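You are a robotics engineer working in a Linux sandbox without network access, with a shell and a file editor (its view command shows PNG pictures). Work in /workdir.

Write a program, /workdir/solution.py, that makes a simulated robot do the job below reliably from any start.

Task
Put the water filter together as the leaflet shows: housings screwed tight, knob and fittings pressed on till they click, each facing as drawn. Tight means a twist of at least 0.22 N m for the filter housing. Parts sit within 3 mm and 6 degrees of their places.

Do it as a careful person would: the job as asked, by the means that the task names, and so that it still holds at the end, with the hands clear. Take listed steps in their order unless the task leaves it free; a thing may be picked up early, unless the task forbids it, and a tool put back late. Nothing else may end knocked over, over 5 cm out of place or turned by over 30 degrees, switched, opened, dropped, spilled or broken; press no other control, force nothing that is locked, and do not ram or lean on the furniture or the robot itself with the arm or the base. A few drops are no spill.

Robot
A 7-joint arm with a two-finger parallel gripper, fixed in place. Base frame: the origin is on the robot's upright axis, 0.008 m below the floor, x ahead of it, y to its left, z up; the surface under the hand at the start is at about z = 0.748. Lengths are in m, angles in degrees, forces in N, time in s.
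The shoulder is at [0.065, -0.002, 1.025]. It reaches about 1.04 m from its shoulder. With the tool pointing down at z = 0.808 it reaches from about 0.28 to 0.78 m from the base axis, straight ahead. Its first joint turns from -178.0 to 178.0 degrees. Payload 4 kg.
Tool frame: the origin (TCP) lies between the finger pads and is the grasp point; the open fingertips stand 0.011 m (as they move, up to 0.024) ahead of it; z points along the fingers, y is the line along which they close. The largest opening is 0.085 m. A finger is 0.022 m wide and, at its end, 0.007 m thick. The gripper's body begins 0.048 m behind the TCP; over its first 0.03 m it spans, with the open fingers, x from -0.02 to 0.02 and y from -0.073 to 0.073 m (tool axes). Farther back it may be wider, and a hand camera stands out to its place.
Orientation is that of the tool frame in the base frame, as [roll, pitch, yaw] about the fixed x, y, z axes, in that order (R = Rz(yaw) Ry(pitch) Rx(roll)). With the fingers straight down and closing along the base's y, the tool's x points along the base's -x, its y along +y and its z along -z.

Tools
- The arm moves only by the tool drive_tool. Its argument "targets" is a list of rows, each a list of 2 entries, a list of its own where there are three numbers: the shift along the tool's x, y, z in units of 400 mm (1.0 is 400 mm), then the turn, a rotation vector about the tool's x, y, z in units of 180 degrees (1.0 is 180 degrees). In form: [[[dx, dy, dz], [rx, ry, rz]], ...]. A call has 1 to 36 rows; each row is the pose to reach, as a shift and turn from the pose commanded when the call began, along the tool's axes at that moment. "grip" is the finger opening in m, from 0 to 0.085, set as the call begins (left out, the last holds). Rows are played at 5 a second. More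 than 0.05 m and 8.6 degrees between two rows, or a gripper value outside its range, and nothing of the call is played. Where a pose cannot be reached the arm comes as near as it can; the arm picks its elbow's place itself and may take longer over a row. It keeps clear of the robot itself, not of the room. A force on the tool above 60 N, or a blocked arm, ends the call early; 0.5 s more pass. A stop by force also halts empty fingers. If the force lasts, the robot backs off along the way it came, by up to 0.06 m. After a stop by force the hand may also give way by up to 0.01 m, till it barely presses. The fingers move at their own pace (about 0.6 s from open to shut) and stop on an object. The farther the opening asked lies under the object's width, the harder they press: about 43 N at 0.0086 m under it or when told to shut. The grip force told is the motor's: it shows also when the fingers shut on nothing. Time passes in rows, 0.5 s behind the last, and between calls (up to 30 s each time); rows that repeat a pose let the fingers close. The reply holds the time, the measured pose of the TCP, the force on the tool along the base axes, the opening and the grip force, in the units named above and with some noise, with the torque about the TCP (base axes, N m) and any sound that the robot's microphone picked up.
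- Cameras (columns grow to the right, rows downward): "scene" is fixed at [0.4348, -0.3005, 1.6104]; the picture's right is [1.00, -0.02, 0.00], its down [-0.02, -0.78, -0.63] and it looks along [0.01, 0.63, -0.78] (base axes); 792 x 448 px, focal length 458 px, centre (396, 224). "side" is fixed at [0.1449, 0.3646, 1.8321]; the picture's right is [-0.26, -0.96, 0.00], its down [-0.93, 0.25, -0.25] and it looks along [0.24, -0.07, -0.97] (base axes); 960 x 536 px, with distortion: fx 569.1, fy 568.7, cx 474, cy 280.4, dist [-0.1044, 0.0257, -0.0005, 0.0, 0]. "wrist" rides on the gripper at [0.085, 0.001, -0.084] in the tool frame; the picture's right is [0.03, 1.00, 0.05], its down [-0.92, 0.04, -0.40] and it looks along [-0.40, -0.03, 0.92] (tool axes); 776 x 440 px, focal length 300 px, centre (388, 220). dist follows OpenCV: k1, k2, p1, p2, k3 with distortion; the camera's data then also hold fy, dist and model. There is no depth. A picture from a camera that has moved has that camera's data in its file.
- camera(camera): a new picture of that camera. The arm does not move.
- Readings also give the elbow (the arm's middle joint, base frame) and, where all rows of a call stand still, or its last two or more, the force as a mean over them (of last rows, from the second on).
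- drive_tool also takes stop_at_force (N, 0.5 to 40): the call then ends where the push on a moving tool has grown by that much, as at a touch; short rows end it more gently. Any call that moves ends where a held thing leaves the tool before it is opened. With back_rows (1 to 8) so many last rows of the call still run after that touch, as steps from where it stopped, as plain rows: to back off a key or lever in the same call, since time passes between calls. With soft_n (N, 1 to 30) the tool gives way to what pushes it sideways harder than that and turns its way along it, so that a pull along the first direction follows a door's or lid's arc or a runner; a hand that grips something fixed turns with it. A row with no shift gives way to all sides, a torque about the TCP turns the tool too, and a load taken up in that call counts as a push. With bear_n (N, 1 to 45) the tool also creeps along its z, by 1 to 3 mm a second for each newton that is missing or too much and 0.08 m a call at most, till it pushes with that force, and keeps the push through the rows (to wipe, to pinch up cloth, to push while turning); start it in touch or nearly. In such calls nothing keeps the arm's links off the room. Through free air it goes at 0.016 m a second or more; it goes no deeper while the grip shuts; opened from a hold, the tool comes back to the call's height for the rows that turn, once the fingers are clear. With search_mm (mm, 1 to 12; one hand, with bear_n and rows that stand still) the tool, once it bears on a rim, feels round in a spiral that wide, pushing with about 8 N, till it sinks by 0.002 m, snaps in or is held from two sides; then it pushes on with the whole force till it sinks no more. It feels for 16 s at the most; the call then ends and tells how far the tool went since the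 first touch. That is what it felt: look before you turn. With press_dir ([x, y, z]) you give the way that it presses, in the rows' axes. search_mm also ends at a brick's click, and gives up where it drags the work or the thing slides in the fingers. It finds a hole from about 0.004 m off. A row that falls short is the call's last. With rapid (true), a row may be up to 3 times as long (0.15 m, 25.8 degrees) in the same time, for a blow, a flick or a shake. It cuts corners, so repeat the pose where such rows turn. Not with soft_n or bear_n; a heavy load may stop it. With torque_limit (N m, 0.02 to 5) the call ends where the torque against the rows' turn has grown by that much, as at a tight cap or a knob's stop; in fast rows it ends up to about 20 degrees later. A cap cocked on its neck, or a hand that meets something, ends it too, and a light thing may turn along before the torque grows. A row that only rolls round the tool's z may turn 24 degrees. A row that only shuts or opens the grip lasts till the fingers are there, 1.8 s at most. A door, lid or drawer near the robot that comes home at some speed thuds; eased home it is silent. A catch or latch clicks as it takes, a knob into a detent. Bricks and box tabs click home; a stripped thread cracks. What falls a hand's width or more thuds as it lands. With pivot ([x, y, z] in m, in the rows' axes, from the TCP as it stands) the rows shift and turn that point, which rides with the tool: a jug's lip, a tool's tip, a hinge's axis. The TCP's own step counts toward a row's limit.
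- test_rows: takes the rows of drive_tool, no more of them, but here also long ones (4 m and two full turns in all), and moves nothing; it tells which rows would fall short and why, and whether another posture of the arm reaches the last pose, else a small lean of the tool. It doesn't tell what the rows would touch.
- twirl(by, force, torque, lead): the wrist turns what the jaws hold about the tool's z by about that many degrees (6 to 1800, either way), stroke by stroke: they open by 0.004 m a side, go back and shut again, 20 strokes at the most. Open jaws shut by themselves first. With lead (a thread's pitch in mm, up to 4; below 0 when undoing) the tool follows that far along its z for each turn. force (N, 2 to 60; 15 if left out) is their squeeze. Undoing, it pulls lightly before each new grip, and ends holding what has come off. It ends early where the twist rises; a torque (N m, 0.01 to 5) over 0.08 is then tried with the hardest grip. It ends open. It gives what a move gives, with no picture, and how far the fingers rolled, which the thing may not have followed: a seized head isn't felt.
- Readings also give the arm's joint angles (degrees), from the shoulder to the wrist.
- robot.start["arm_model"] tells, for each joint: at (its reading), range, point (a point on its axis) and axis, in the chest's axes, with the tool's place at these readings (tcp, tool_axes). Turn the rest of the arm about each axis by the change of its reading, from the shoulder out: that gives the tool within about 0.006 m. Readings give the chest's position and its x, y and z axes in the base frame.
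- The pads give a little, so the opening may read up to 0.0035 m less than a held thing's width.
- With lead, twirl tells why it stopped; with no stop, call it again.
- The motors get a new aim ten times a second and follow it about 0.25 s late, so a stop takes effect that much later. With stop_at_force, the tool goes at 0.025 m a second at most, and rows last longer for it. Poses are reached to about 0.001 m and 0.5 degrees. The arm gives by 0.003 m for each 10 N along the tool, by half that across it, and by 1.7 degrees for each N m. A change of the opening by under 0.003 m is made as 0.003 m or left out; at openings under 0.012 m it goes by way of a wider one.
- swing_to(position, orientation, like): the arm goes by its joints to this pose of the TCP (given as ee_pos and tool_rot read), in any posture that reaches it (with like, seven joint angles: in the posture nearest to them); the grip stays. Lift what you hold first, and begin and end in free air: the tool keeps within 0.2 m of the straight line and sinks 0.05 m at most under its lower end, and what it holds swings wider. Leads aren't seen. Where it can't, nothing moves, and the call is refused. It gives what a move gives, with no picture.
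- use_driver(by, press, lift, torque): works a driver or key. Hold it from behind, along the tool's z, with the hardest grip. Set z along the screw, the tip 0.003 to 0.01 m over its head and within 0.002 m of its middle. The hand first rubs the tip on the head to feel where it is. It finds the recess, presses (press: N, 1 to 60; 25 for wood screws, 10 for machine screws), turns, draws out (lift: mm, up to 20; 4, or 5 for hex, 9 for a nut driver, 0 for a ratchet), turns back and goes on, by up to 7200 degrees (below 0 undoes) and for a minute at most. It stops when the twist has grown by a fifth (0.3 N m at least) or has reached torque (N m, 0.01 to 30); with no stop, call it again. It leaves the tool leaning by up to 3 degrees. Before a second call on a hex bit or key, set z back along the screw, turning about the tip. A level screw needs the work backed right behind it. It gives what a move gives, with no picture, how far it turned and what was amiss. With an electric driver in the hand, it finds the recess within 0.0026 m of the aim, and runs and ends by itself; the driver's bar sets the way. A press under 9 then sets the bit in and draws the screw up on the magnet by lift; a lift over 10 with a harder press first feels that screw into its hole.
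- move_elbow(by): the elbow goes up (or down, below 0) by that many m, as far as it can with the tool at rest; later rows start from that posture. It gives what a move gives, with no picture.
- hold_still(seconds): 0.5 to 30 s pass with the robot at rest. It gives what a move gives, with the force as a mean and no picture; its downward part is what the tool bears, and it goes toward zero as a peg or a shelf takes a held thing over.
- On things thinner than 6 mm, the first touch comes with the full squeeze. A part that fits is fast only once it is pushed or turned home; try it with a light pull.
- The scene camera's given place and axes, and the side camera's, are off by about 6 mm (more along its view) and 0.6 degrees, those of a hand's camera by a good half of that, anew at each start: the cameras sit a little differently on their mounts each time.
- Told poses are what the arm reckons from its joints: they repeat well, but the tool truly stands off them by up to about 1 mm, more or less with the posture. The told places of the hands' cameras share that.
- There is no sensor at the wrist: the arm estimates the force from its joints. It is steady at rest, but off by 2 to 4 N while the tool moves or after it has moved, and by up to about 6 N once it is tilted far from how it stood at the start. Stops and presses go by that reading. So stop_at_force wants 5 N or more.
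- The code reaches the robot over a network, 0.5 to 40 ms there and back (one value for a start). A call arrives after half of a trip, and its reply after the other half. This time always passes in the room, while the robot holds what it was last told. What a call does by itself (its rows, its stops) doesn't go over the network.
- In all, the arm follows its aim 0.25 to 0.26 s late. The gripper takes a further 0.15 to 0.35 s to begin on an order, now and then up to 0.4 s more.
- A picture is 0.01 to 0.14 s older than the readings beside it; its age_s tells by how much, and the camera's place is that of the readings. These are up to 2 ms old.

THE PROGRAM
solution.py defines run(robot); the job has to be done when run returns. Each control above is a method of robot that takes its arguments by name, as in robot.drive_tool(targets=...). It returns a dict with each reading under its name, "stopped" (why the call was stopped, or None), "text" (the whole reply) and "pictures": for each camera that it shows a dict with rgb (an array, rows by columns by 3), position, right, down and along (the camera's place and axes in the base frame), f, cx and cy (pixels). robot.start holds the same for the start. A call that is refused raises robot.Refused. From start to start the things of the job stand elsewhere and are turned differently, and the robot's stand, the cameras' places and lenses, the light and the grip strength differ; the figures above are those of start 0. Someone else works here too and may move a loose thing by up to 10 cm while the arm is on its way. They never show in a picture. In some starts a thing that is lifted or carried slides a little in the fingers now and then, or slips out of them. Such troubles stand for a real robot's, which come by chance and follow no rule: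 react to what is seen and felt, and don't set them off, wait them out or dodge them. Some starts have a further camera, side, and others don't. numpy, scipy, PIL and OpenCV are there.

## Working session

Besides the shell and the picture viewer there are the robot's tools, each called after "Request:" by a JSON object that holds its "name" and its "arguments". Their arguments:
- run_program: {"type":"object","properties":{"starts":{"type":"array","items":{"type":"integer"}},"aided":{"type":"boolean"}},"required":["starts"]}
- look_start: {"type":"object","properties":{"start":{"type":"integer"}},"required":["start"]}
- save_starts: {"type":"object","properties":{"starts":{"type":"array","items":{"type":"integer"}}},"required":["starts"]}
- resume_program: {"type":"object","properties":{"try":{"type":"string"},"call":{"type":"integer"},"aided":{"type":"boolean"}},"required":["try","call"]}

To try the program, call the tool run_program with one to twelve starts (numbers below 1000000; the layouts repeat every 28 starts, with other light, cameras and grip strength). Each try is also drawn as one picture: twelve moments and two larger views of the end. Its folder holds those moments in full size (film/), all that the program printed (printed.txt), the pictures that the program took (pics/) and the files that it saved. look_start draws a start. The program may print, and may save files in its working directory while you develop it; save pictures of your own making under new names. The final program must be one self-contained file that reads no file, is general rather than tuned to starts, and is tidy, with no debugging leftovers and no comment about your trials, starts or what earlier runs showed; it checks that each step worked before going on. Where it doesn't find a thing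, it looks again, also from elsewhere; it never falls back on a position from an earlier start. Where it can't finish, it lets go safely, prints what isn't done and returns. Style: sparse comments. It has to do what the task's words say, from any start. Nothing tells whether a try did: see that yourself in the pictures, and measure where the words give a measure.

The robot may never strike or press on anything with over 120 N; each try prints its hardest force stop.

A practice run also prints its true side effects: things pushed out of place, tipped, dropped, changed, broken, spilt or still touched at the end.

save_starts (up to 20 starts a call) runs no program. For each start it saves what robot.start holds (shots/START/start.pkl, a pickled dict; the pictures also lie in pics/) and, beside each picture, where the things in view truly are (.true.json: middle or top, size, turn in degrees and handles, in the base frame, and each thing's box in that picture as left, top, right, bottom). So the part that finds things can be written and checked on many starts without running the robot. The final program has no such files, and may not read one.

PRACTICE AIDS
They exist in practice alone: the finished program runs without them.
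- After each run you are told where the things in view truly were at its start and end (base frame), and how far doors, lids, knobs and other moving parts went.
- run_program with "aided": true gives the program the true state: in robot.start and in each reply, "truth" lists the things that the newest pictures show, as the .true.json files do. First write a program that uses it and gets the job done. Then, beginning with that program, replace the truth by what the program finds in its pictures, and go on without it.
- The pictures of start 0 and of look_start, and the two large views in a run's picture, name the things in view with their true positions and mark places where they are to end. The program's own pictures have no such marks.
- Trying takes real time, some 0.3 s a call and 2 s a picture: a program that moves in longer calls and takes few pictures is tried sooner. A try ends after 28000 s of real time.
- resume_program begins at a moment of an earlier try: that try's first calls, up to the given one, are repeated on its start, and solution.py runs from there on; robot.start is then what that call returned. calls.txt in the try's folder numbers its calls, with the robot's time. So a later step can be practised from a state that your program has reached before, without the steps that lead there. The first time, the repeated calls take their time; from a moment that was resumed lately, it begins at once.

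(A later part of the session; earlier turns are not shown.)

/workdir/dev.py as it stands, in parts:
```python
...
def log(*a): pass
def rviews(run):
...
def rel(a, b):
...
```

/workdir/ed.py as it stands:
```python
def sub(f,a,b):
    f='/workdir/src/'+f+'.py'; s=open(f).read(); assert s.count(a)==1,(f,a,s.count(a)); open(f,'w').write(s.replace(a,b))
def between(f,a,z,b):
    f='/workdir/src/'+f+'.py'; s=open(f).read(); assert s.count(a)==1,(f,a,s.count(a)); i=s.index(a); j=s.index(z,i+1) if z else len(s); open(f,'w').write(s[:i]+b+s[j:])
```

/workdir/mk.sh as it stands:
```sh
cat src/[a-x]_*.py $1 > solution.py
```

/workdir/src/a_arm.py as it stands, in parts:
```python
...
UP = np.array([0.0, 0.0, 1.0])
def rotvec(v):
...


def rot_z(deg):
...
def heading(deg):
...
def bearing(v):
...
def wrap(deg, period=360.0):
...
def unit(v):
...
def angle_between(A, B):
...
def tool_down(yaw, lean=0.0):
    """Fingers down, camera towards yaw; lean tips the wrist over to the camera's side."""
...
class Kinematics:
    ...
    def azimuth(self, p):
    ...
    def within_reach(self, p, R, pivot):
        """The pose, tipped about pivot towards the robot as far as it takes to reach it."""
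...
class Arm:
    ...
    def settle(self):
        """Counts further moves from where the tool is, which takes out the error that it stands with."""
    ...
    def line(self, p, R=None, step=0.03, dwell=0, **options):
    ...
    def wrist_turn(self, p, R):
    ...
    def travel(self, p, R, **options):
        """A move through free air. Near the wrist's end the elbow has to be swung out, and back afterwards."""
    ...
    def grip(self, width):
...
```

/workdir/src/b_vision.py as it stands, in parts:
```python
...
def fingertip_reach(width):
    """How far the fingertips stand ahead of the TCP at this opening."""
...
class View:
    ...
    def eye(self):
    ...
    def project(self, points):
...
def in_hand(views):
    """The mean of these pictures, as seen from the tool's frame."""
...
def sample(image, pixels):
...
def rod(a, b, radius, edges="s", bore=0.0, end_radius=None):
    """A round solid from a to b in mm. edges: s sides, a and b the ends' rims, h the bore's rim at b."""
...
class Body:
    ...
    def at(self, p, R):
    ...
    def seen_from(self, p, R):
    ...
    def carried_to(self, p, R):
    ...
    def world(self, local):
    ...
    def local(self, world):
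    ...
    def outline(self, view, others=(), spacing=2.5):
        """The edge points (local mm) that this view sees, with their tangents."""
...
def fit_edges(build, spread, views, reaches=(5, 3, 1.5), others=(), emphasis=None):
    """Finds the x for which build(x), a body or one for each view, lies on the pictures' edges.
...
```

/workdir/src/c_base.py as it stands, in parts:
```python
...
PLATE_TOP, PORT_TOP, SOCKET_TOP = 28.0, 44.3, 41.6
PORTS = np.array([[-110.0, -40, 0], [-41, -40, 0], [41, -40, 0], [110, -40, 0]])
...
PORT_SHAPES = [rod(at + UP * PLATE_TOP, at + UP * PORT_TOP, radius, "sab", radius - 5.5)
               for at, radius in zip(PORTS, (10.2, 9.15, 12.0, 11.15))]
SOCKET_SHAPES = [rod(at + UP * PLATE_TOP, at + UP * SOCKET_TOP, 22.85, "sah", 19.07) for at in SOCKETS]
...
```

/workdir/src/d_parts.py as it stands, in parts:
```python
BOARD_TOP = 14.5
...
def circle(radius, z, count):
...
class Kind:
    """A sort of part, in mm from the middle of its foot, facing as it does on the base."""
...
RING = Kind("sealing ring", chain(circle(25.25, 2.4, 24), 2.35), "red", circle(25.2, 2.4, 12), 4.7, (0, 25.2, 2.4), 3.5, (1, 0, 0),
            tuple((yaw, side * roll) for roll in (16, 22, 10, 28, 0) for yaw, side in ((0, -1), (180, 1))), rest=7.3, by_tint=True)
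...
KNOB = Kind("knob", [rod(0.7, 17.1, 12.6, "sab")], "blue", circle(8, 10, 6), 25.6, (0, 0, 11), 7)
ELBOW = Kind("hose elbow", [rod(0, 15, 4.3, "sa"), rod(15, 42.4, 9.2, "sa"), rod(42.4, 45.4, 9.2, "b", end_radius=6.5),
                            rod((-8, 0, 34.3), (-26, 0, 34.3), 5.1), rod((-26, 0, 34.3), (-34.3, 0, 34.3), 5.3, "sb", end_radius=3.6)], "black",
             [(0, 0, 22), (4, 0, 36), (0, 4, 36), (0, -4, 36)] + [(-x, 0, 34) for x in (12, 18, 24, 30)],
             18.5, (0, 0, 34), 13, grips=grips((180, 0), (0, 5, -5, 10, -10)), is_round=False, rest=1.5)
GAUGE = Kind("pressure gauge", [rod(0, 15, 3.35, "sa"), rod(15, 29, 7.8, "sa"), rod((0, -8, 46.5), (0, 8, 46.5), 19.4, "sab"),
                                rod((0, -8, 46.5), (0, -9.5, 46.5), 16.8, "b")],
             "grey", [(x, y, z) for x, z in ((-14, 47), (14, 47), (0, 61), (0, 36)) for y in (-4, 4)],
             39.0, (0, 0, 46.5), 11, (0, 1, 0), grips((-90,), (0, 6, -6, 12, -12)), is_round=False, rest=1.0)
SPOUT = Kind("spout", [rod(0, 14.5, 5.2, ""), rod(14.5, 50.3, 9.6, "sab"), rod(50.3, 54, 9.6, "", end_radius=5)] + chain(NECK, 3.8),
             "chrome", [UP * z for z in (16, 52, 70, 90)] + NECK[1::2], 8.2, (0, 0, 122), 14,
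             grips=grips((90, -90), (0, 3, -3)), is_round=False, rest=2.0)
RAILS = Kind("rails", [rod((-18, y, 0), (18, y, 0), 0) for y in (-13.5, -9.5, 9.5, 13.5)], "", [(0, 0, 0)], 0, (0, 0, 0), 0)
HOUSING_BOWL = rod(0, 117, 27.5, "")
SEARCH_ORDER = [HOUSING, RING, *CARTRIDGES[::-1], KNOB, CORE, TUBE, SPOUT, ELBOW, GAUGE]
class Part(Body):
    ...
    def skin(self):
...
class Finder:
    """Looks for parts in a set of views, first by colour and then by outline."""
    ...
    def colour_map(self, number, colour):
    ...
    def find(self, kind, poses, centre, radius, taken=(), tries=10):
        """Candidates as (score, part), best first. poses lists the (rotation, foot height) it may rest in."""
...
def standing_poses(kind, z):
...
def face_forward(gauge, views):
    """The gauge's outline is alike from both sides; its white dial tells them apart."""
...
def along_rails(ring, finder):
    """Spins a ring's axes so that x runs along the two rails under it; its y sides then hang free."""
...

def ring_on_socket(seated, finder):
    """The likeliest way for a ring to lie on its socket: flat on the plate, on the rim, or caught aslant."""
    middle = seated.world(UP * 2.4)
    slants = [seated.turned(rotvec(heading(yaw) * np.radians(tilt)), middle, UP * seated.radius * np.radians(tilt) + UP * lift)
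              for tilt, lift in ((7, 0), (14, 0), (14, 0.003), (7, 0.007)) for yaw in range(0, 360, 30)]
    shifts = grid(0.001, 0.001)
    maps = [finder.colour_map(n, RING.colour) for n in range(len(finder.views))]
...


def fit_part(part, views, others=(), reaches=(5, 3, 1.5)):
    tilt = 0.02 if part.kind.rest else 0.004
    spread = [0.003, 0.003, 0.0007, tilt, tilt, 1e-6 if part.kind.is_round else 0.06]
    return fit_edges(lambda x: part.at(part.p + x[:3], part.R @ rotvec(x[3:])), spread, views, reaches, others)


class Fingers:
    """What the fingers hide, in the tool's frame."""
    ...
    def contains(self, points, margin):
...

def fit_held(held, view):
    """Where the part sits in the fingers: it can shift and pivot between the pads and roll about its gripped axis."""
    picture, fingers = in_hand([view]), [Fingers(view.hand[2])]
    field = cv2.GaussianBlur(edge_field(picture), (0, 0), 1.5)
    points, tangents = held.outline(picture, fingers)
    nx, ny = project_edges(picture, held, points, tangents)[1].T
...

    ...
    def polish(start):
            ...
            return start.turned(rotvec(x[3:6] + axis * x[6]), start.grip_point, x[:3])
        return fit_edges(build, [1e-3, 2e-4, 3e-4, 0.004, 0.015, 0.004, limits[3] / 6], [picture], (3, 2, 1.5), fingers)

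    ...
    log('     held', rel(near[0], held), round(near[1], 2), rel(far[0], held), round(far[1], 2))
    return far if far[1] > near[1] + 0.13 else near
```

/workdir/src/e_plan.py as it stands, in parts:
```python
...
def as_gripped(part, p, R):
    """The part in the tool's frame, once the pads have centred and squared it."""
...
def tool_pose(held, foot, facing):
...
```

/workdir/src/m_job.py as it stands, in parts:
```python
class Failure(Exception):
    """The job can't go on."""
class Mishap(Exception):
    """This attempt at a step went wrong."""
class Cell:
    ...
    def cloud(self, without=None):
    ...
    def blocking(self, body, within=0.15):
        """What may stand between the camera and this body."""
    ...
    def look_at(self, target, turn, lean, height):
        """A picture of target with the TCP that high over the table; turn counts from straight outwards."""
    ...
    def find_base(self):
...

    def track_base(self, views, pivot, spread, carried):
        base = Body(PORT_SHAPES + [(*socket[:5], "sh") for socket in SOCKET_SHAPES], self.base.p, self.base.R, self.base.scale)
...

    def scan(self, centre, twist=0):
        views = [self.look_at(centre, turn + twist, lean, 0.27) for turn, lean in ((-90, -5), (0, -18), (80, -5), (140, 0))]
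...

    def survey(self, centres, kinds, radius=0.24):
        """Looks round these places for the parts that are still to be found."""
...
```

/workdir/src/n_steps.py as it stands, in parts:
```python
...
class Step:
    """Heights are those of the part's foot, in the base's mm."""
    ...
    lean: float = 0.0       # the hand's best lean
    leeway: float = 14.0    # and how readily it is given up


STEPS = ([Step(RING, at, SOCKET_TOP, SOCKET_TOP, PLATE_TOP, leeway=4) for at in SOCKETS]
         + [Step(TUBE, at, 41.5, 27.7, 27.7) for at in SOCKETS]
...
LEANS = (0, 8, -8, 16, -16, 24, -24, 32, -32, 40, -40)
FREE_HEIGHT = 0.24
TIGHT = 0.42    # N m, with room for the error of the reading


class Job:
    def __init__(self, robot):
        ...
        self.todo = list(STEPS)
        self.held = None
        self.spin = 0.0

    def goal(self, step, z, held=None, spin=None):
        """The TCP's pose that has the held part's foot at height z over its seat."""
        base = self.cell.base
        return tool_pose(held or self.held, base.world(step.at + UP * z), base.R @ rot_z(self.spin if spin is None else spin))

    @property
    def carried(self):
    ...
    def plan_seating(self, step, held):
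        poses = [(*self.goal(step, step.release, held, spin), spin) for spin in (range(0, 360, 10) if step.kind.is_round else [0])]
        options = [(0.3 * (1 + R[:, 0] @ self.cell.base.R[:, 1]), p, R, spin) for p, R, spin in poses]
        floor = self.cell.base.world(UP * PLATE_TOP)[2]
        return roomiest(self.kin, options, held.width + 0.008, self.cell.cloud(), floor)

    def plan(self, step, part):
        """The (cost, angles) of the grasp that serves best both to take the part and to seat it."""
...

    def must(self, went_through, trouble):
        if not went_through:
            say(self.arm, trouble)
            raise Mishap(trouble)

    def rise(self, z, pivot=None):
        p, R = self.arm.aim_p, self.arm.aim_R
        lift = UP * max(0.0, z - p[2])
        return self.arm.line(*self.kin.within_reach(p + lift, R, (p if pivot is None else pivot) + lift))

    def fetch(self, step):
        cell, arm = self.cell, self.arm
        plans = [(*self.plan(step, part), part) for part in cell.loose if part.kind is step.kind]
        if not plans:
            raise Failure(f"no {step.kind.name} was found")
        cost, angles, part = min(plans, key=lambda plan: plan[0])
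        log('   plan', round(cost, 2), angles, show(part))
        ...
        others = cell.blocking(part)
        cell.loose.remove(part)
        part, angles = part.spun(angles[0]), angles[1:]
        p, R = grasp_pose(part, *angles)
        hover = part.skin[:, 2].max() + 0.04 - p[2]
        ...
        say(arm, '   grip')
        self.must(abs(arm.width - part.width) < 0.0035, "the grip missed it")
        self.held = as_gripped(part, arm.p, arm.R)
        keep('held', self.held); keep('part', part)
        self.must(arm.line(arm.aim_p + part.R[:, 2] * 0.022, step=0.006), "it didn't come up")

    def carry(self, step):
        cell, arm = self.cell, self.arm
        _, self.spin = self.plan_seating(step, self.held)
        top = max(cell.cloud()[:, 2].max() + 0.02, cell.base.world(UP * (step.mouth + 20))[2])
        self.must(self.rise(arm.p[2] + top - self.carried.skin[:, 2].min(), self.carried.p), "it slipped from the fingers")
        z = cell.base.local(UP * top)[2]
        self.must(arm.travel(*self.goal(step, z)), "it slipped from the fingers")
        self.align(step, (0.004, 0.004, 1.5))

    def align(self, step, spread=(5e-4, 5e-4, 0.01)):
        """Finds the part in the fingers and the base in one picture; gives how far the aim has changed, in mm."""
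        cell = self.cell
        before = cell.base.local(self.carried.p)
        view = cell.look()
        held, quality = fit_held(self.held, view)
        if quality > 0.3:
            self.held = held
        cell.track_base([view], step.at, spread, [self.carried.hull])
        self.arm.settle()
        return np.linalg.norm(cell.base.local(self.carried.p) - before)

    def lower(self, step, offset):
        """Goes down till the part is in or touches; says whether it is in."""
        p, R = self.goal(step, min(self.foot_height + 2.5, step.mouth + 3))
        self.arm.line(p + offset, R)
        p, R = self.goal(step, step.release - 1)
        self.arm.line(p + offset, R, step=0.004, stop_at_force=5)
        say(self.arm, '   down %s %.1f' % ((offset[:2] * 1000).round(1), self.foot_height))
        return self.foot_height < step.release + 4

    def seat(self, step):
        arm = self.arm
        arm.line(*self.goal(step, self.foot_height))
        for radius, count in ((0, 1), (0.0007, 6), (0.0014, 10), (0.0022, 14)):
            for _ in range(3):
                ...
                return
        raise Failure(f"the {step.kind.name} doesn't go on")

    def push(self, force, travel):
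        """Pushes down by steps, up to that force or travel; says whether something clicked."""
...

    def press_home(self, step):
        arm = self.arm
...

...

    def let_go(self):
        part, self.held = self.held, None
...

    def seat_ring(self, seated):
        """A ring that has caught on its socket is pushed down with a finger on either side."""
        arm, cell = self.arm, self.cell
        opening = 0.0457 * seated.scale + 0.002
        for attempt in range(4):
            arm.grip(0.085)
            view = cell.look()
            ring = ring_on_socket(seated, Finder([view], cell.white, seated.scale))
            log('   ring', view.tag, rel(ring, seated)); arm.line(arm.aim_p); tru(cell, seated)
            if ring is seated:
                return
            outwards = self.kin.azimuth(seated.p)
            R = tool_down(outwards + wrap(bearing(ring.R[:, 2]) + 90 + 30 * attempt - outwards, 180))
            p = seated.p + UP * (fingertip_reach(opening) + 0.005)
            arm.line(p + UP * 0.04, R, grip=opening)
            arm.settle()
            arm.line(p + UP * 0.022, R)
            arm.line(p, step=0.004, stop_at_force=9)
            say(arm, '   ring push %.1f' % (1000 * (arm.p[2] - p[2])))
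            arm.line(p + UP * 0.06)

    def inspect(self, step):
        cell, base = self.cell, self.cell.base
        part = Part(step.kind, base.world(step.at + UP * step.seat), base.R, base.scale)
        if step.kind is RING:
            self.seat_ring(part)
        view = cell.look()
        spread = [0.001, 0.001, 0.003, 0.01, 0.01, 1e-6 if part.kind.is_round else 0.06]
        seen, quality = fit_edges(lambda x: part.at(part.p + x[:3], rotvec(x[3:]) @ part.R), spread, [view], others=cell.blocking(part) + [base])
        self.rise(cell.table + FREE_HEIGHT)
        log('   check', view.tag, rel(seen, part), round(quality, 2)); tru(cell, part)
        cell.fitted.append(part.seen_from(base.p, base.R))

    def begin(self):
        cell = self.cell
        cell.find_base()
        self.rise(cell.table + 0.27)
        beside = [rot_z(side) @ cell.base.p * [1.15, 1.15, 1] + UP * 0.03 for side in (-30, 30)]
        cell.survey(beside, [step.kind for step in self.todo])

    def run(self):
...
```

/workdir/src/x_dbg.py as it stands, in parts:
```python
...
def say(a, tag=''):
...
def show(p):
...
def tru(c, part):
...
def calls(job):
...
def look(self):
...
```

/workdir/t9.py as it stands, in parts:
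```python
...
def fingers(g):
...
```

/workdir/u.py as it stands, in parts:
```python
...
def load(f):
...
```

View /workdir/v/z.png

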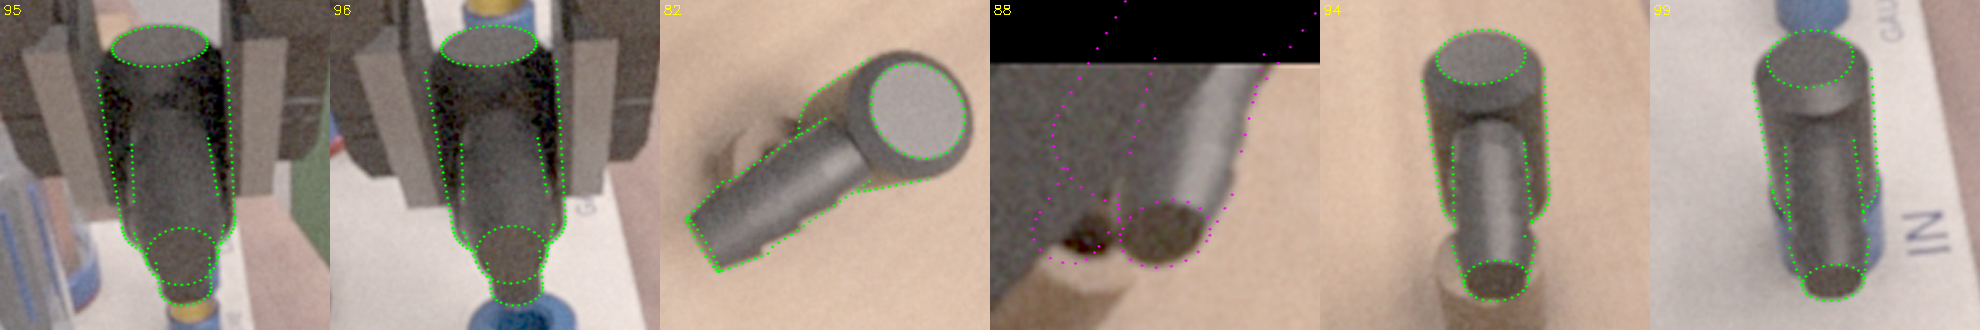

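```bash
cd /workdir && cat > e1.py <<'E'
from ed import *
between('d_parts','ELBOW = Kind(','             [(0, 0, 22)','''ELBOW = Kind("hose elbow", [rod(1, 15, 4.55, "sa"), rod(15, 42.4, 9.2, "sa"), rod(42.4, 44.7, 9.2, "b", end_radius=6.55),
                            rod((-8, 0, 34.3), (-26.6, 0, 34.3), 5.3),
                            rod((-26.6, 0, 34.3), (-34.4, 0, 34.3), 5.7, "sb", end_radius=4.2)], "black",
''')
between('d_parts','def ring_on_socket','def fit_part','''def ring_on_socket(seated, finder, base):
    """The likeliest way for a ring to lie on its socket (flat on the plate, on the rim or aslant), and how red it is."""
    maps = [finder.colour_map(n, RING.colour) for n in range(len(finder.views))]

    def redness(ring):
        points, values = ring.world(circle(25.25, 2.2, 48)), []
        for view, image in zip(finder.views, maps):
            sight = points[:, None] + unit(view.eye - points)[:, None] * np.arange(0.004, 0.03, 0.002)[:, None]
            pixels = view.project(points[~base.contains(sight, 0.5).any(1)])
            values += list(sample(image, pixels)[sample(view.clear, pixels) > 0.99])
        return sum(values) / (len(values) + 1)

    middle = seated.world(UP * 2.2)
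    slants = [seated.turned(rotvec(heading(yaw) * np.radians(tilt)), middle, UP * (seated.radius * np.radians(tilt) + lift))
              for tilt, lift in ((13, 0), (18, 0), (21, 0), (13, 0.005)) for yaw in range(0, 360, 15)]
    options = [(redness(seated) + 0.05, seated)] + [(redness(ring), ring) for ring in slants + [seated.at(seated.p + UP * 0.012, seated.R)]]
    log('     redness', round(options[0][0], 2), round(max(o[0] for o in options[1:]), 2))
    return max(options, key=lambda option: option[0])


''')
sub('d_parts','def fit_held(held, view):','def fit_held(held, view, others):')
sub('d_parts','''    picture, fingers = in_hand([view]), [Fingers(view.hand[2])]
''','''    picture = in_hand([view])
    hiding = [Fingers(view.hand[2])] + [other.seen_from(*view.hand[:2]) for other in others]
''')
sub('d_parts','held.outline(picture, fingers)','held.outline(picture, hiding)')
sub('d_parts','(3, 2, 1.5), fingers)','(3, 2, 1.5), hiding)')
sub('d_parts','return far if far[1] > near[1] + 0.13 else near','return far if far[1] > max(near[1] + 0.13, 0.45) else near')
sub('d_parts','HOUSING_BOWL =','''BASE = Kind("filter base", PORT_SHAPES + [(*socket[:5], "sh") for socket in SOCKET_SHAPES], "blue",
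            [at + point for at in PORTS for point in circle(7, 37, 4)], 0, (0, 0, 0), 0)
HOUSING_BOWL =''')
sub('d_parts','''def fit_part(part, views, others=(), reaches=(5, 3, 1.5)):
    tilt = 0.02 if part.kind.rest else 0.004
    spread = [0.003, 0.003, 0.0007, tilt, tilt, 1e-6 if part.kind.is_round else 0.06]
''','''def fit_part(part, views, others=(), reaches=(5, 3, 1.5), height=0.0007):
    tilt = 0.02 if part.kind.rest else 0.004
    spread = [0.003, 0.003, height, tilt, tilt, 1e-6 if part.kind.is_round else 0.06]
''')

between('m_job','    def track_base','    def scan','''    def track_base(self, views, pivot, spread, carried, search=False):
        """Keeps the base's place up to date; says whether it was seen."""
        def fit(guess):
            hiding = [part.carried_to(guess.p, guess.R).hull for part in self.fitted if part.kind is not RING] + carried
            return fit_edges(lambda x: guess.turned(rot_z(x[2]), guess.world(pivot), [x[0], x[1], 0]), spread, views,
                             (5, 3, 2, 1.5), hiding)

        base = Part(BASE, self.base.p, self.base.R, self.base.scale)
        fits = [fit(base)]
        if search and fits[0][1] < 0.7:
            poses = [(rot_z(turn) @ base.R, self.table) for turn in range(-45, 46, 3)]
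            fits += [fit(guess) for _, guess in Finder(views, self.white, base.scale).find(BASE, poses, base.p, 0.14, tries=5)[:3]]
        seen, quality = max(fits, key=lambda each: each[1])
        log('   base', views[0].tag, (1000 * (seen.world(pivot) - base.world(pivot)))[:2].round(1), round(bearing(seen.R[:, 0]) - bearing(base.R[:, 0]), 1), round(quality, 2), self.arm.q[[2, 6]])
        if quality > 0.5:
            self.base = self.base.at(seen.p, seen.R)
        return quality > 0.5

''')
between('m_job','    def survey',None,'''    def survey(self, centres, kinds, radius=0.24, twist=0, strays=False):
        """Looks round these places for the parts that are still to be found."""
        finders = [(self.scan(centre, twist), centre) for centre in centres]
        for kind in SEARCH_ORDER:
            wanted = kinds.count(kind) - sum(part.kind is kind for part in self.loose)
            if wanted <= 0:
                continue
            levels = {BOARD_TOP + kind.rest} | ({BOARD_TOP, 0} if strays else set())
            poses = [pose for level in levels for pose in standing_poses(kind, self.base.world(UP * level)[2])]
            taken = [(self.base.world([x, 0, 0]), 0.075 if strays else 0.09) for x in (-85, -30, 30, 85)]
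            taken += [(part.p, part.radius + kind.width / 2000 + 0.003) for part in self.loose]
            found = [(*hit, finder) for finder, centre in finders for hit in finder.find(kind, poses, centre, radius, taken)]
            found.sort(key=lambda hit: -hit[0])
            log(' ', kind.name, [round(hit[0], 2) for hit in found[:wanted + 2]])
            for score, part, finder in found:
                if wanted and score > 0.12 and all(np.linalg.norm(part.p - other.p) > 0.02 for other in self.loose):
                    part = face_forward(part, finder.views) if kind is GAUGE else part
                    part, quality = fit_part(part, finder.views, self.blocking(part), (3, 2, 1.5))
                    part = along_rails(part, finder) if kind is RING else part
                    log('    ', show(part), round(quality, 2))
                    self.loose.append(part)
                    wanted -= 1
''')

sub('n_steps','''    leeway: float = 14.0    # and how readily it is given up
''','''    leeway: float = 14.0    # and how readily it is given up
    tilt: float = 0.0       # a ring's far side is hooked over the rim first
''')
sub('n_steps','Step(RING, at, SOCKET_TOP, SOCKET_TOP, PLATE_TOP, leeway=4)','Step(RING, at, SOCKET_TOP + 3, SOCKET_TOP - 2, PLATE_TOP, leeway=4, tilt=6)')
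sub('n_steps','FREE_HEIGHT = 0.24\n','FREE_HEIGHT = 0.24\nSTROKE = 140\nPITCH = 0.0028\n')
sub('n_steps','''        self.held = None
        self.spin = 0.0
''','''        self.held = None        # in the tool's frame
        self.taken_from = None
        self.last_seen = None
        self.spin = 0.0
''')
sub('n_steps','''        return tool_pose(held or self.held, base.world(step.at + UP * z), base.R @ rot_z(self.spin if spin is None else spin))
''','''        facing = base.R @ rot_z(self.spin if spin is None else spin) @ rotvec([np.radians(step.tilt), 0, 0])
        return tool_pose(held or self.held, base.world(step.at + UP * z), facing)

    def high_goal(self, step, z):
        return self.kin.within_reach(*self.goal(step, z), self.cell.base.world(step.at + UP * z))
''')
sub('n_steps','''        options = [(0.3 * (1 + R[:, 0] @ self.cell.base.R[:, 1]), p, R, spin) for p, R, spin in poses]
''','''        options = [(0.3 * (1 + R[:, 0] @ self.cell.base.R[:, 1]), p, R, spin) for p, R, spin in poses
                   if step.finish != "screw" or abs(self.arm.wrist_turn(p, R)) < 90]
''')
between('n_steps','    def must','    def rise','''    def must(self, went_through, trouble):
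        if not went_through:
            say(self.arm, trouble)
            self.check_hold()
            raise Mishap(trouble)

    def check_hold(self):
        if self.held and ("left the tool" in self.arm.reply["text"] or self.arm.width < 0.5 * self.held.width):
            self.last_seen = self.carried.p
            say(self.arm, 'lost')
            self.let_go()
            raise Mishap("it slipped from the fingers")

''')
sub('n_steps','''        plans = [(*self.plan(step, part), part) for part in cell.loose if part.kind is step.kind]
        if not plans:
            raise Failure(f"no {step.kind.name} was found")
''','''        plans = [(*self.plan(step, part), part) for part in cell.loose if part.kind is step.kind]
''')
sub('n_steps','''        cell.loose.remove(part)
''','''        cell.loose.remove(part)
        self.last_seen = part.p
''')
sub('n_steps','''        self.must(abs(arm.width - part.width) < 0.0035, "the grip missed it")
        self.held = as_gripped(part, arm.p, arm.R)
''','''        if abs(arm.width - part.width) > 0.0035:
            arm.grip(part.width + 0.01)
            raise Mishap("the grip missed it")
        self.held, self.taken_from = as_gripped(part, arm.p, arm.R), part
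''')
between('n_steps','    def carry','    def lower','''    def carry(self, step):
        cell, arm = self.cell, self.arm
        top = max(cell.cloud()[:, 2].max() + 0.02, cell.base.world(UP * (step.mouth + 20))[2])
        self.must(self.rise(arm.p[2] + top - self.carried.skin[:, 2].min(), self.carried.p), "it was held back")
        z = cell.base.local(UP * top)[2]
        for _ in range(3):
            spin = self.plan_seating(step, self.held)[1]
            self.must(spin is not None, "there is no room for the hand")
            self.spin = spin
            self.must(arm.travel(*self.high_goal(step, z)), "the way to the base was blocked")
            if self.align(step, wide=True) < 12:
                break
        self.must(arm.line(*self.high_goal(step, z)), "the way to the base was blocked")

    def align(self, step, wide=False):
        """Finds the part in the fingers and the base in one picture; gives how far the aim has changed, in mm."""
        cell = self.cell
        before = cell.base.local(self.carried.p)
        view = cell.look()
        held, quality = fit_held(self.held, view, cell.blocking(self.carried, 0.04))
        if quality > 0.3:
            self.held = held
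        spread = (0.004, 0.004, 1.5) if wide else (5e-4, 5e-4, 0.01)
        if not cell.track_base([view], step.at, spread, [self.carried.hull], wide) and wide:
            self.rise(cell.table + 0.33, self.carried.p)
            views = (cell.look_at(cell.base.p, turn, 0, 0.33) for turn in (-100, 0, 100))
            self.must(any(view and cell.track_base([view], step.at, spread, [self.carried.hull], True) for view in views),
                      "the base is out of sight")
        self.arm.settle()
        return np.linalg.norm(cell.base.local(self.carried.p) - before)

''')
sub('n_steps','''        self.arm.line(p + offset, R)
''','''        self.must(self.arm.line(p + offset, R), "it has jammed")
''')
sub('n_steps','''        return self.foot_height < step.release + 4
''','''        self.check_hold()
        return self.foot_height < step.release + 4
''')
sub('n_steps','''        arm.line(*self.goal(step, self.foot_height))
''','')
sub('n_steps','''        raise Failure(f"the {step.kind.name} doesn't go on")''','''        raise Mishap("it doesn't go on")''')
between('n_steps','    def press_home','    def let_go','''    def press_on(self, step, spot, R, run_up):
        """Pushes on a spot of a part with the lowest edge of the shut fingers."""
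        arm = self.arm
        edge = R @ [-0.0105 * np.sign(R[2, 0]) * (abs(R[2, 0]) > 0.07), 0, fingertip_reach(0)]
        near = spot - edge + UP * 0.008
        opening = arm.width
        if not (arm.travel(near - R[:, 2] * run_up, R) and arm.line(near, step=0.02)):
            return False
        arm.grip(0)
        arm.settle()
        arm.line(near - UP * 0.014, R, step=0.003, stop_at_force=6)
        say(arm, '   on top')
        clicked = self.push(50, 0.016 if step.kind is SPOUT else 0.006)
        arm.line(near)
        arm.grip(opening)
        arm.line(near - R[:, 2] * run_up)
        return clicked

    def press_home(self, step):
        base, clicks = self.cell.base, self.arm.clicks
        self.push(46, 0.004)
        part = self.carried
        self.let_go()
        if self.arm.clicks == clicks:
            if step.kind is SPOUT:
                self.rise(self.cell.table + FREE_HEIGHT)
                self.press_on(step, base.world(step.at + UP * (step.release + 53)), base.R @ tool_down(0, 36), 0.16)
            else:
                top = base.world(step.at + UP * (step.release + part.local(part.skin)[:, 2].max()))
                self.press_on(step, top, self.arm.aim_R, 0.04)
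        if self.arm.clicks == clicks:
            raise Failure(f"the {step.kind.name} didn't click")

    def screw_tight(self, step):
        """Turns the housing in strokes with a grip that slips before the base would turn."""
        arm = self.arm
        width, self.held = arm.width, None
        p = np.r_[self.cell.base.world(step.at)[:2], arm.p[2]]
        outwards = self.kin.azimuth(p)
        turned = 0.0
        arm.grip(width + 0.012)
        for _ in range(20):
            self.must(arm.line(p, tool_down(outwards + STROKE / 2), dwell=1), "the hand met something")
            arm.grip(width - 0.002)
            say(arm, '   stroke')
            sink = UP * (0.001 + PITCH * STROKE / 360)
            free = arm.line(p - sink, tool_down(outwards - STROKE / 2), torque_limit=0.3)
            stroke = STROKE / 2 - arm.wrist_turn(arm.p, arm.R)
            turned, p = turned + stroke, p - UP * PITCH * stroke / 360
            say(arm, '     %d T %.2f' % (turned, arm.twist))
            arm.grip(width + 0.012)
            if (not free or turned > 1200) and self.stands_twist(p, outwards, width):
                self.rise(arm.p[2] + 0.05)
                return
        raise Failure("a housing doesn't come tight")

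    def stands_twist(self, p, outwards, width):
        """Tries the housing in small steps with the hardest grip, reading the twist at rest."""
        arm = self.arm
        arm.line(p, tool_down(outwards + 20))
        arm.line(p, tool_down(outwards + 10), dwell=2)
        idle = arm.twist
        arm.grip(0)
        for _ in range(8):
            arm.line(p, rot_z(-2.5) @ arm.aim_R, dwell=2)
            twist = arm.twist - idle
            log('    twist %.2f' % twist)
            if twist > TIGHT:
                break
        arm.grip(width + 0.012)
        return twist > TIGHT

''')
between('n_steps','    def seat_ring',None,'''    def seat_ring(self, seated):
        """A ring that has caught on its socket is levelled on the rim, then pushed down beside it."""
        arm, cell = self.arm, self.cell
        for attempt in range(5):
            arm.grip(0.085)
            view = cell.look()
            redness, ring = ring_on_socket(seated, Finder([view], cell.white, seated.scale), cell.base)
            log('   ring', view.tag, rel(ring, seated)); tru(cell, seated)
            if ring is seated or redness < 0.4:
                return
            outwards = self.kin.azimuth(seated.p)
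            R = tool_down(outwards + wrap(bearing(ring.R[:, 2]) + 90 + (0, 0, 35, -35, 90)[attempt] - outwards, 180))
            p = seated.p + UP * fingertip_reach(0.045)
            arm.travel(p + UP * 0.05, R, grip=0.039 * seated.scale)
            arm.settle()
            arm.line(p + UP * 0.028, R)
            for opening, height in ((0.039 * seated.scale, 0.013), (0.0457 * seated.scale + 0.002, 0.005)):
                arm.line(arm.aim_p + UP * 0.002)
                arm.grip(opening)
                arm.line(p + UP * height, R, step=0.004, stop_at_force=14)
                say(arm, '   ring push %.1f' % (1000 * (arm.p[2] - p[2])))
            arm.line(p + UP * 0.06)

    def inspect(self, step):
        """Checks that the part sits in its place, from several sides if one picture leaves doubt."""
        cell = self.cell
        placed = Part(step.kind, (step.at + UP * step.seat) * cell.base.scale / 1000, np.eye(3), cell.base.scale)
        self.last_seen = cell.base.world(step.at)
        if step.kind is RING:
            self.seat_ring(placed.carried_to(cell.base.p, cell.base.R))

        def sits(views):
            part = placed.carried_to(cell.base.p, cell.base.R)
            cell.track_base(views, step.at, (0.002, 0.002, 1.0), [part.hull], len(views) > 1)
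            part = placed.carried_to(cell.base.p, cell.base.R)
            seen, quality = fit_edges(lambda x: part.at(part.p + x[:3], rotvec(x[3:]) @ part.R),
                                      [5e-4, 5e-4, 0.003, 0.01, 0.01, 1e-6 if part.kind.is_round else 0.06],
                                      views, others=cell.blocking(part) + [cell.base])
            log('   check', views[0].tag, rel(seen, part), round(quality, 2)); tru(cell, part)
            return quality > 0.4 and np.linalg.norm(seen.p - part.p) < 0.003 and angle_between(seen.R, part.R) < 6

        view = cell.look()
        self.rise(cell.table + FREE_HEIGHT)
        if not sits([view]):
            self.arm.grip(0.085)
            if not sits(cell.scan(self.last_seen + UP * 0.04).views):
                log('  DOUBT')
        cell.fitted.append(placed)

    def search(self, kind):
        """Looks for a part that isn't where it was: near there first, then all over the table."""
        cell = self.cell
        kinds = [step.kind for step in self.todo]
        around = [rot_z(side) @ cell.base.p * [1.15, 1.15, 1] + UP * 0.03 for side in (-38, 0, 38)]
        near = [] if self.last_seen is None else [([np.r_[self.last_seen[:2], cell.table + 0.02]], 0.16, 0)]
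        for centres, radius, twist in near + [(around, 0.28, -45)]:
            if sum(part.kind is kind for part in cell.loose) < kinds.count(kind):
                self.rise(cell.table + 0.27)
                self.arm.grip(0.085)
                cell.survey(centres, kinds, radius, twist, strays=True)
        if sum(part.kind is kind for part in cell.loose) < kinds.count(kind):
            raise Failure(f"a {kind.name} wasn't found")

    def assemble(self, step):
        for _ in range(5):
            try:
                if not self.held:
                    self.search(step.kind)
                    self.fetch(step)
                self.carry(step)
                self.seat(step)
                if step.finish == "click":
                    self.press_home(step)
                elif step.finish == "screw":
                    self.screw_tight(step)
                else:
                    self.let_go()
                return self.inspect(step)
            except Mishap as trouble:
                log('  MISHAP', trouble, _C[0])
                print(f"{step.kind.name}: {trouble}")
        raise Failure(f"a {step.kind.name} couldn't be put on")

    def put_back(self):
        arm = self.arm
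        p, R = tool_pose(self.held, self.taken_from.p, self.taken_from.R)
        lift = self.cell.cloud()[:, 2].max() + 0.02 - self.taken_from.p[2]
        self.rise(p[2] + lift, self.carried.p)
        arm.travel(*self.kin.within_reach(p + UP * lift, R, self.taken_from.p + UP * lift))
        arm.line(p + UP * 0.025, R, stop_at_force=8)
        arm.line(p - UP * 0.002, R, stop_at_force=6)
        self.let_go()

    def begin(self):
        cell = self.cell
        cell.find_base()
        self.rise(cell.table + 0.27)
        beside = [rot_z(side) @ cell.base.p * [1.15, 1.15, 1] + UP * 0.03 for side in (-30, 30)]
        cell.survey(beside, [step.kind for step in self.todo])

    def run(self):
        try:
            self.begin()
            while self.todo:
                log(self.todo[0].kind.name, self.arm.reply['t'], 'call', calls(self))
                self.assemble(self.todo[0])
                self.todo.pop(0)
            print("The water filter is put together.")
        except Failure as trouble:
            print(f"Stopped: {trouble}. Not done: {', '.join(step.kind.name for step in self.todo)}.")
            if self.held:
                self.put_back()
        self.rise(self.cell.table + 0.3)


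def run(robot):
    Job(robot).run()
''')
E
python e1.py; cat > t18.py <<'E'
from dev import *
import dev
dev.log=lambda *a: print(*a,end=' ')
for run in ('015_start2','015_start0','015_start3','015_start5','012_start1'):
    V,B,m=rviews(run); L=open(f'runs/{run}/log.txt').read().split('\n'); st=pickle.load(open(glob.glob(f'runs/{run}/state*')[0],'rb'))
    for a,b in zip(L,L[1:]):
        if a.startswith('core tube 2'): break
        if (a.startswith('   ring') or a.startswith('   check') and run[:3]=='012') and 'truth' in b:
            k=int(a.split()[1]); x=float(b.split('[')[1].split()[0]); s=Part(RING,B.world([round(x/82)*82,29,28]),B.R,B.scale)
            if k>40: break
            r,ring=ring_on_socket(s,Finder([V[k]],st['white'],B.scale),B); print(run,k,rel(ring,s),b.split('tilt')[1])
E
python t18.py
```

```text
     redness 0.95 0.96 015_start2 19 -0.5,0.0,6.4/-0.0,13.0,-0.0  20 [24.3 54.7]
     redness 0.33 0.68 015_start2 20 -0.7,0.0,8.9/-0.0,18.0,-0.0  20 [24.3 54.7]
     redness 0.33 0.67 015_start2 21 -0.7,0.0,8.9/-0.0,18.0,-0.0  20 [24.3 54.7]
     redness 0.32 0.63 015_start2 22 -0.7,0.0,8.9/-0.0,18.0,-0.0  20 [24.3 54.7]
     redness 1.0 0.97 015_start2 28 0.0,0.0,0.0/0.0,0.0,0.0  17 [27.2 49.8]
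     redness 0.58 0.92 015_start2 29 0.0,0.5,6.4/13.0,-0.0,-0.0  16 [28.2 49.8]
     redness 0.84 0.59 015_start2 30 0.0,0.0,0.0/0.0,0.0,0.0  0 [28.2 32.1]
     redness 0.79 0.67 015_start2 31 0.0,0.0,0.0/0.0,0.0,0.0  0 [28.2 32.1]
     redness 0.94 0.55 015_start2 37 0.0,0.0,0.0/0.0,0.0,0.0  0 [28.2 32.1]
     redness 0.99 0.59 015_start0 19 0.0,0.0,0.0/0.0,0.0,0.0  0 [27. 32.]
     redness 0.97 0.59 015_start0 20 0.0,0.0,0.0/0.0,0.0,0.0  0 [27. 32.]
     redness 0.97 0.63 015_start0 21 0.0,0.0,0.0/0.0,0.0,0.0  0 [27. 32.]
     redness 0.96 0.61 015_start0 22 0.0,0.0,0.0/0.0,0.0,0.0  0 [27. 32.]
     redness 0.93 0.6 015_start3 19 0.0,0.0,0.0/0.0,0.0,0.0  0 [27. 32.]
     redness 0.94 0.59 015_start3 25 0.0,0.0,0.0/0.0,0.0,0.0  0 [27. 32.]
     redness 0.92 0.64 015_start3 26 0.0,0.0,0.0/0.0,0.0,0.0  0 [27. 32.]
     redness 0.94 0.62 015_start3 27 0.0,0.0,0.0/0.0,0.0,0.0  0 [27. 32.]
     redness 0.97 0.62 015_start3 28 0.0,0.0,0.0/0.0,0.0,0.0  0 [27. 32.]
     redness 0.99 0.62 015_start5 19 0.0,0.0,0.0/0.0,0.0,0.0  0 [27.9 32.7]
     redness 1.0 0.64 015_start5 20 0.0,0.0,0.0/0.0,0.0,0.0  0 [27.9 32.7]
     redness 0.99 0.65 015_start5 21 0.0,0.0,0.0/0.0,0.0,0.0  0 [27.9 32.7]
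     redness 1.0 0.58 015_start5 28 0.0,0.0,0.0/0.0,0.0,0.0  0 [27.9 32.7]
     redness 0.8 0.34 012_start1 20 0.0,0.0,0.0/0.0,0.0,0.0  0 [27.5 32.4]
     redness 0.22 0.2 012_start1 25 0.0,0.0,0.0/0.0,0.0,0.0  0 [27.5 32.4]
     redness 0.08 0.16 012_start1 30 0.6,0.6,10.6/14.8,-14.8,-0.0  14 [26.5 49.9]
     redness 0.5 0.31 012_start1 35 0.0,0.0,0.0/0.0,0.0,0.0  0 [ 27.5 141.1]
     redness 0.15 0.08 012_start1 40 0.0,0.0,0.0/0.0,0.0,0.0  0 [ 27.5 141.1]
```

```bash
cd /workdir && cat > e1.py <<'E'
from ed import *
sub('n_steps','''            view = cell.look()
            redness, ring = ring_on_socket(seated, Finder([view], cell.white, seated.scale), cell.base)
''','''            view = cell.look()
            arm.line(arm.aim_p, rot_z(-np.copysign(60, arm.q[6])) @ arm.aim_R)
            redness, ring = ring_on_socket(seated, Finder([view, cell.look()], cell.white, seated.scale), cell.base)
''')
E
python e1.py; sh mk.sh; python -c "import solution"; cat > rep.py <<'E'
# rep.py RUN : one compact line for each start and step
import sys,glob,re
for d in sorted(glob.glob(f'runs/{sys.argv[1]}*'),key=lambda d:int(d.split('start')[1])):
    L=open(d+'/log.txt').read().split('\n'); steps=[]; head=[]
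    for l in L:
        if re.match(r'[a-z ]+ [\d.]+ call \d+',l): steps.append([l])
        elif steps: steps[-1].append(l)
        else: head.append(l)
    print('##',d[5:],head[0][:48] if head else '',open(d+'/printed.txt').read().strip().replace('\n',' | ')[-260:])
    out=[]
    for s in steps:
        g=lambda k:[l.strip() for l in s if l.strip().startswith(k)]
        w=s[0].split(); o=(w[0][:3] if 'cartr' in s[0] else w[-4][:3])+'@'+w[-1]
        n=len(g('down')); o+=' d%d'%n if n>1 else ''
        if g('ring push'): o+=' push%d'%(len(g('ring push'))//2)
        if g('push'): o+=' F'+','.join(l.split(' F ')[1].split()[2].split('.')[0]+('c' if 'snap' in l else '') for l in g('push'))
        t=[l.split() for l in s if re.match(r' +\d+ T ',l)]
        if t: o+=' %s°'%t[-1][0]+(' '+g('twist')[-1][6:] if g('twist') else '')
        q=[float(l.split()[-1]) for l in g('look')]
        if q and min(q)<.62: o+=' look%.2f'%min(q)
        for c in g('check'):
            v=[float(x) for x in re.split('[,/]',c.split()[2])]; q=float(c.split()[-1])
            if q<.5 or max(map(abs,v[:3]))>2.2 or max(map(abs,v[3:]))>2.5: o+=' ['+c[6:]+']'
        if g('truth') and g('check'):
            t=g('truth')[-1]; tilt=int(t.split('tilt')[1].split()[0])
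            if tilt>1 or w[-4] in('housing','elbow','gauge','core'): o+=' {'+('y'+t.split('yaw')[1].split()[0]+' ' if w[-4] in('elbow','gauge') else '')+('t%d '%tilt if tilt else '')+'z'+t.split('[')[-1].split()[0]+'}'
        o+=''.join(' !'+l[7:] for l in g('MISHAP'))+' DOUBT'*len(g('DOUBT'))+' refused'*len(g('refused'))
        if ' ' in o: out.append(o)
    print('; '.join(out))
E
```

```text
(no output)
```

Request:
{"name": "run_program", "arguments": {"starts": [0,2,3,5], "aided": true}}

```text
start 0: the program ran to its end; ended at 1133 s after 747 calls; force stops 0; side effects: none; picture: runs/017_start0/film.png
truly, at the start (base frame, m): filter base middle [0.444, 0.335, 0.771], turned -87.0 degrees; sealing ring middle [0.316, 0.759, 0.773], turned 57.0 degrees; core tube middle [0.231, 0.712, 0.82], turned 179.0 degrees; white sediment cartridge middle [0.129, 0.658, 0.815], turned 14.0 degrees; sealing ring middle [0.36, 0.685, 0.773], turned 15.0 degrees; core tube middle [0.257, 0.65, 0.82], turned 122.0 degrees; black carbon cartridge middle [0.182, 0.572, 0.815], turned -173.0 degrees; sealing ring middle [0.401, 0.614, 0.773], turned -158.0 degrees; core tube middle [0.303, 0.577, 0.82], turned 86.0 degrees; orange ceramic cartridge middle [0.216, 0.494, 0.815], turned -152.0 degrees; valve core middle [0.668, 0.12, 0.785], turned 35.0 degrees; filter housing middle [0.507, 0.107, 0.822], turned -25.0 degrees; filter housing middle [0.582, 0.071, 0.822], turned 66.0 degrees; filter housing middle [0.631, -0.019, 0.822], turned -23.0 degrees; hose elbow middle [0.692, 0.232, 0.788], turned -55.0 degrees; pressure gauge middle [0.61, 0.195, 0.797], turned -36.0 degrees
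truly, at the end (base frame, m): filter base middle [0.445, 0.336, 0.771], turned -87.0 degrees; sealing ring middle [0.477, 0.256, 0.779], turned 71.0 degrees; core tube middle [0.477, 0.255, 0.833], turned -107.0 degrees; white sediment cartridge middle [0.467, 0.418, 0.828], turned 128.0 degrees; sealing ring middle [0.472, 0.337, 0.779], turned 49.0 degrees; core tube middle [0.468, 0.419, 0.833], turned -82.0 degrees; black carbon cartridge middle [0.472, 0.338, 0.828], turned -50.0 degrees; sealing ring middle [0.467, 0.419, 0.779], turned 52.0 degrees; core tube middle [0.472, 0.337, 0.833], turned -142.0 degrees; orange ceramic cartridge middle [0.478, 0.255, 0.828], turned -28.0 degrees; valve core middle [0.406, 0.292, 0.798], turned 142.0 degrees; filter housing middle [0.472, 0.337, 0.839], turned 148.0 degrees; filter housing middle [0.468, 0.419, 0.839], turned -112.0 degrees; filter housing middle [0.477, 0.255, 0.839], turned 143.0 degrees; hose elbow middle [0.397, 0.456, 0.801], turned -87.0 degrees; pressure gauge middle [0.401, 0.374, 0.812], turned -87.0 degrees
The water filter is put together.

start 2: the program ran to its end; ended at 1045 s after 771 calls; force stops 0; side effects: none; picture: runs/017_start2/film.png
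truly, at the start (base frame, m): filter base middle [0.394, 0.419, 0.757], turned -31.0 degrees; sealing ring middle [0.181, 0.798, 0.759], turned 26.0 degrees; core tube middle [0.122, 0.698, 0.807], turned -152.0 degrees; white sediment cartridge middle [0.139, 0.568, 0.802], turned 63.0 degrees; sealing ring middle [0.253, 0.741, 0.759], turned 59.0 degrees; core tube middle [0.192, 0.631, 0.807], turned -128.0 degrees; black carbon cartridge middle [0.043, 0.651, 0.802], turned 178.0 degrees; sealing ring middle [0.317, 0.694, 0.759], turned -152.0 degrees; core tube middle [0.244, 0.576, 0.807], turned 74.0 degrees; orange ceramic cartridge middle [0.179, 0.516, 0.802], turned -39.0 degrees; valve core middle [0.655, 0.229, 0.771], turned 52.0 degrees; filter housing middle [0.506, 0.201, 0.809], turned -98.0 degrees; filter housing middle [0.601, 0.128, 0.809], turned 98.0 degrees; filter housing middle [0.657, 0.077, 0.809], turned 76.0 degrees; hose elbow middle [0.646, 0.346, 0.774], turned -38.0 degrees; pressure gauge middle [0.592, 0.279, 0.785], turned -141.0 degrees
truly, at the end (base frame, m): filter base middle [0.394, 0.418, 0.757], turned -31.0 degrees; sealing ring middle [0.497, 0.407, 0.775], turned 154.0 degrees; core tube middle [0.575, 0.48, 0.741], turned 81.0 degrees; white sediment cartridge middle [0.338, 0.485, 0.815], turned -127.0 degrees; sealing ring middle [0.409, 0.442, 0.765], turned -174.0 degrees; core tube middle [0.337, 0.485, 0.821], turned 60.0 degrees; black carbon cartridge middle [0.409, 0.442, 0.815], turned 77.0 degrees; sealing ring middle [0.337, 0.486, 0.765], turned -20.0 degrees; core tube middle [0.409, 0.442, 0.821], turned -37.0 degrees; orange ceramic cartridge middle [0.18, 0.515, 0.802], turned -37.0 degrees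; valve core middle [0.655, 0.229, 0.771], turned 52.0 degrees; filter housing middle [0.506, 0.201, 0.809], turned -98.0 degrees; filter housing middle [0.601, 0.128, 0.809], turned 98.0 degrees; filter housing middle [0.657, 0.077, 0.809], turned 76.0 degrees; hose elbow middle [0.646, 0.346, 0.774], turned -38.0 degrees; pressure gauge middle [0.592, 0.279, 0.785], turned -141.0 degrees
orange cartridge: it doesn't go on
orange cartridge: it doesn't go on
orange cartridge: it doesn't go on
orange cartridge: it doesn't go on
orange cartridge: it doesn't go on
Stopped: a orange cartridge couldn't be put on. Not done: orange cartridge, filter housing, filter housing, filter housing, valve core, knob, hose elbow, pressure gauge, spout.

start 3: the program ran to its end; ended at 1114 s after 744 calls; force stops 0; side effects: none; picture: runs/017_start3/film.png
truly, at the start (base frame, m): filter base middle [0.422, 0.435, 0.771], turned -27.0 degrees; sealing ring middle [0.256, 0.798, 0.773], turned 12.0 degrees; core tube middle [0.145, 0.727, 0.82], turned 126.0 degrees; white sediment cartridge middle [0.107, 0.641, 0.815], turned 156.0 degrees; sealing ring middle [0.303, 0.73, 0.773], turned -148.0 degrees; core tube middle [0.214, 0.646, 0.82], turned -49.0 degrees; black carbon cartridge middle [0.106, 0.694, 0.815], turned 45.0 degrees; sealing ring middle [0.342, 0.664, 0.773], turned 35.0 degrees; core tube middle [0.247, 0.585, 0.82], turned 109.0 degrees; orange ceramic cartridge middle [0.196, 0.554, 0.815], turned 4.0 degrees; valve core middle [0.631, 0.201, 0.783], turned 74.0 degrees; filter housing middle [0.522, 0.217, 0.822], turned 70.0 degrees; filter housing middle [0.565, 0.15, 0.822], turned -86.0 degrees; filter housing middle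 [0.602, 0.081, 0.822], turned -84.0 degrees; hose elbow middle [0.666, 0.323, 0.788], turned -51.0 degrees; pressure gauge middle [0.585, 0.281, 0.796], turned 92.0 degrees
truly, at the end (base frame, m): filter base middle [0.423, 0.435, 0.771], turned -29.0 degrees; sealing ring middle [0.509, 0.419, 0.779], turned 105.0 degrees; core tube middle [0.508, 0.42, 0.833], turned -43.0 degrees; white sediment cartridge middle [0.365, 0.498, 0.828], turned 37.0 degrees; sealing ring middle [0.365, 0.5, 0.779], turned 19.0 degrees; core tube middle [0.365, 0.499, 0.833], turned -150.0 degrees; black carbon cartridge middle [0.436, 0.459, 0.828], turned -155.0 degrees; sealing ring middle [0.437, 0.46, 0.779], turned -164.0 degrees; core tube middle [0.436, 0.459, 0.833], turned 9.0 degrees; orange ceramic cartridge middle [0.509, 0.42, 0.828], turned -75.0 degrees; valve core middle [0.439, 0.379, 0.798], turned -107.0 degrees; filter housing middle [0.365, 0.499, 0.839], turned -36.0 degrees; filter housing middle [0.437, 0.459, 0.839], turned -81.0 degrees; filter housing middle [0.508, 0.42, 0.839], turned -120.0 degrees; hose elbow middle [0.296, 0.458, 0.801], turned -29.0 degrees; pressure gauge middle [0.368, 0.419, 0.811], turned 153.0 degrees
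The water filter is put together.

start 5: the program ran to its end; ended at 1090 s after 684 calls; force stops 0; side effects: none; picture: runs/017_start5/film.png
truly, at the start (base frame, m): filter base middle [0.307, 0.503, 0.759], turned -55.0 degrees; sealing ring middle [0.03, 0.829, 0.762], turned 73.0 degrees; core tube middle [-0.014, 0.716, 0.811], turned -92.0 degrees; white sediment cartridge middle [-0.019, 0.625, 0.805], turned 4.0 degrees; sealing ring middle [0.101, 0.79, 0.762], turned 57.0 degrees; core tube middle [0.067, 0.679, 0.811], turned 79.0 degrees; black carbon cartridge middle [0.098, 0.555, 0.805], turned -54.0 degrees; sealing ring middle [0.172, 0.745, 0.762], turned -128.0 degrees; core tube middle [0.098, 0.632, 0.811], turned 96.0 degrees; orange ceramic cartridge middle [-0.06, 0.659, 0.805], turned -115.0 degrees; valve core middle [0.602, 0.296, 0.772], turned 90.0 degrees; filter housing middle [0.447, 0.328, 0.813], turned 3.0 degrees; filter housing middle [0.508, 0.257, 0.813], turned 156.0 degrees; filter housing middle [0.559, 0.194, 0.813], turned -48.0 degrees; hose elbow middle [0.604, 0.441, 0.777], turned -47.0 degrees; pressure gauge middle [0.532, 0.353, 0.786], turned 3.0 degrees
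truly, at the end (base frame, m): filter base middle [0.307, 0.503, 0.759], turned -55.0 degrees; sealing ring middle [0.38, 0.45, 0.768], turned 138.0 degrees; core tube middle [0.381, 0.45, 0.825], turned 31.0 degrees; white sediment cartridge middle [0.281, 0.591, 0.819], turned 70.0 degrees; sealing ring middle [0.33, 0.52, 0.768], turned 87.0 degrees; core tube middle [0.33, 0.52, 0.825], turned -134.0 degrees; black carbon cartridge middle [0.33, 0.52, 0.819], turned 92.0 degrees; sealing ring middle [0.281, 0.59, 0.768], turned -102.0 degrees; core tube middle [0.28, 0.591, 0.825], turned -162.0 degrees; orange ceramic cartridge middle [0.381, 0.45, 0.819], turned 10.0 degrees; valve core middle [0.296, 0.443, 0.788], turned -154.0 degrees; filter housing middle [0.331, 0.52, 0.831], turned -48.0 degrees; filter housing middle [0.281, 0.591, 0.831], turned 141.0 degrees; filter housing middle [0.381, 0.45, 0.831], turned -118.0 degrees; hose elbow middle [0.197, 0.583, 0.791], turned -55.0 degrees; pressure gauge middle [0.247, 0.514, 0.802], turned -55.0 degrees
The water filter is put together.
```

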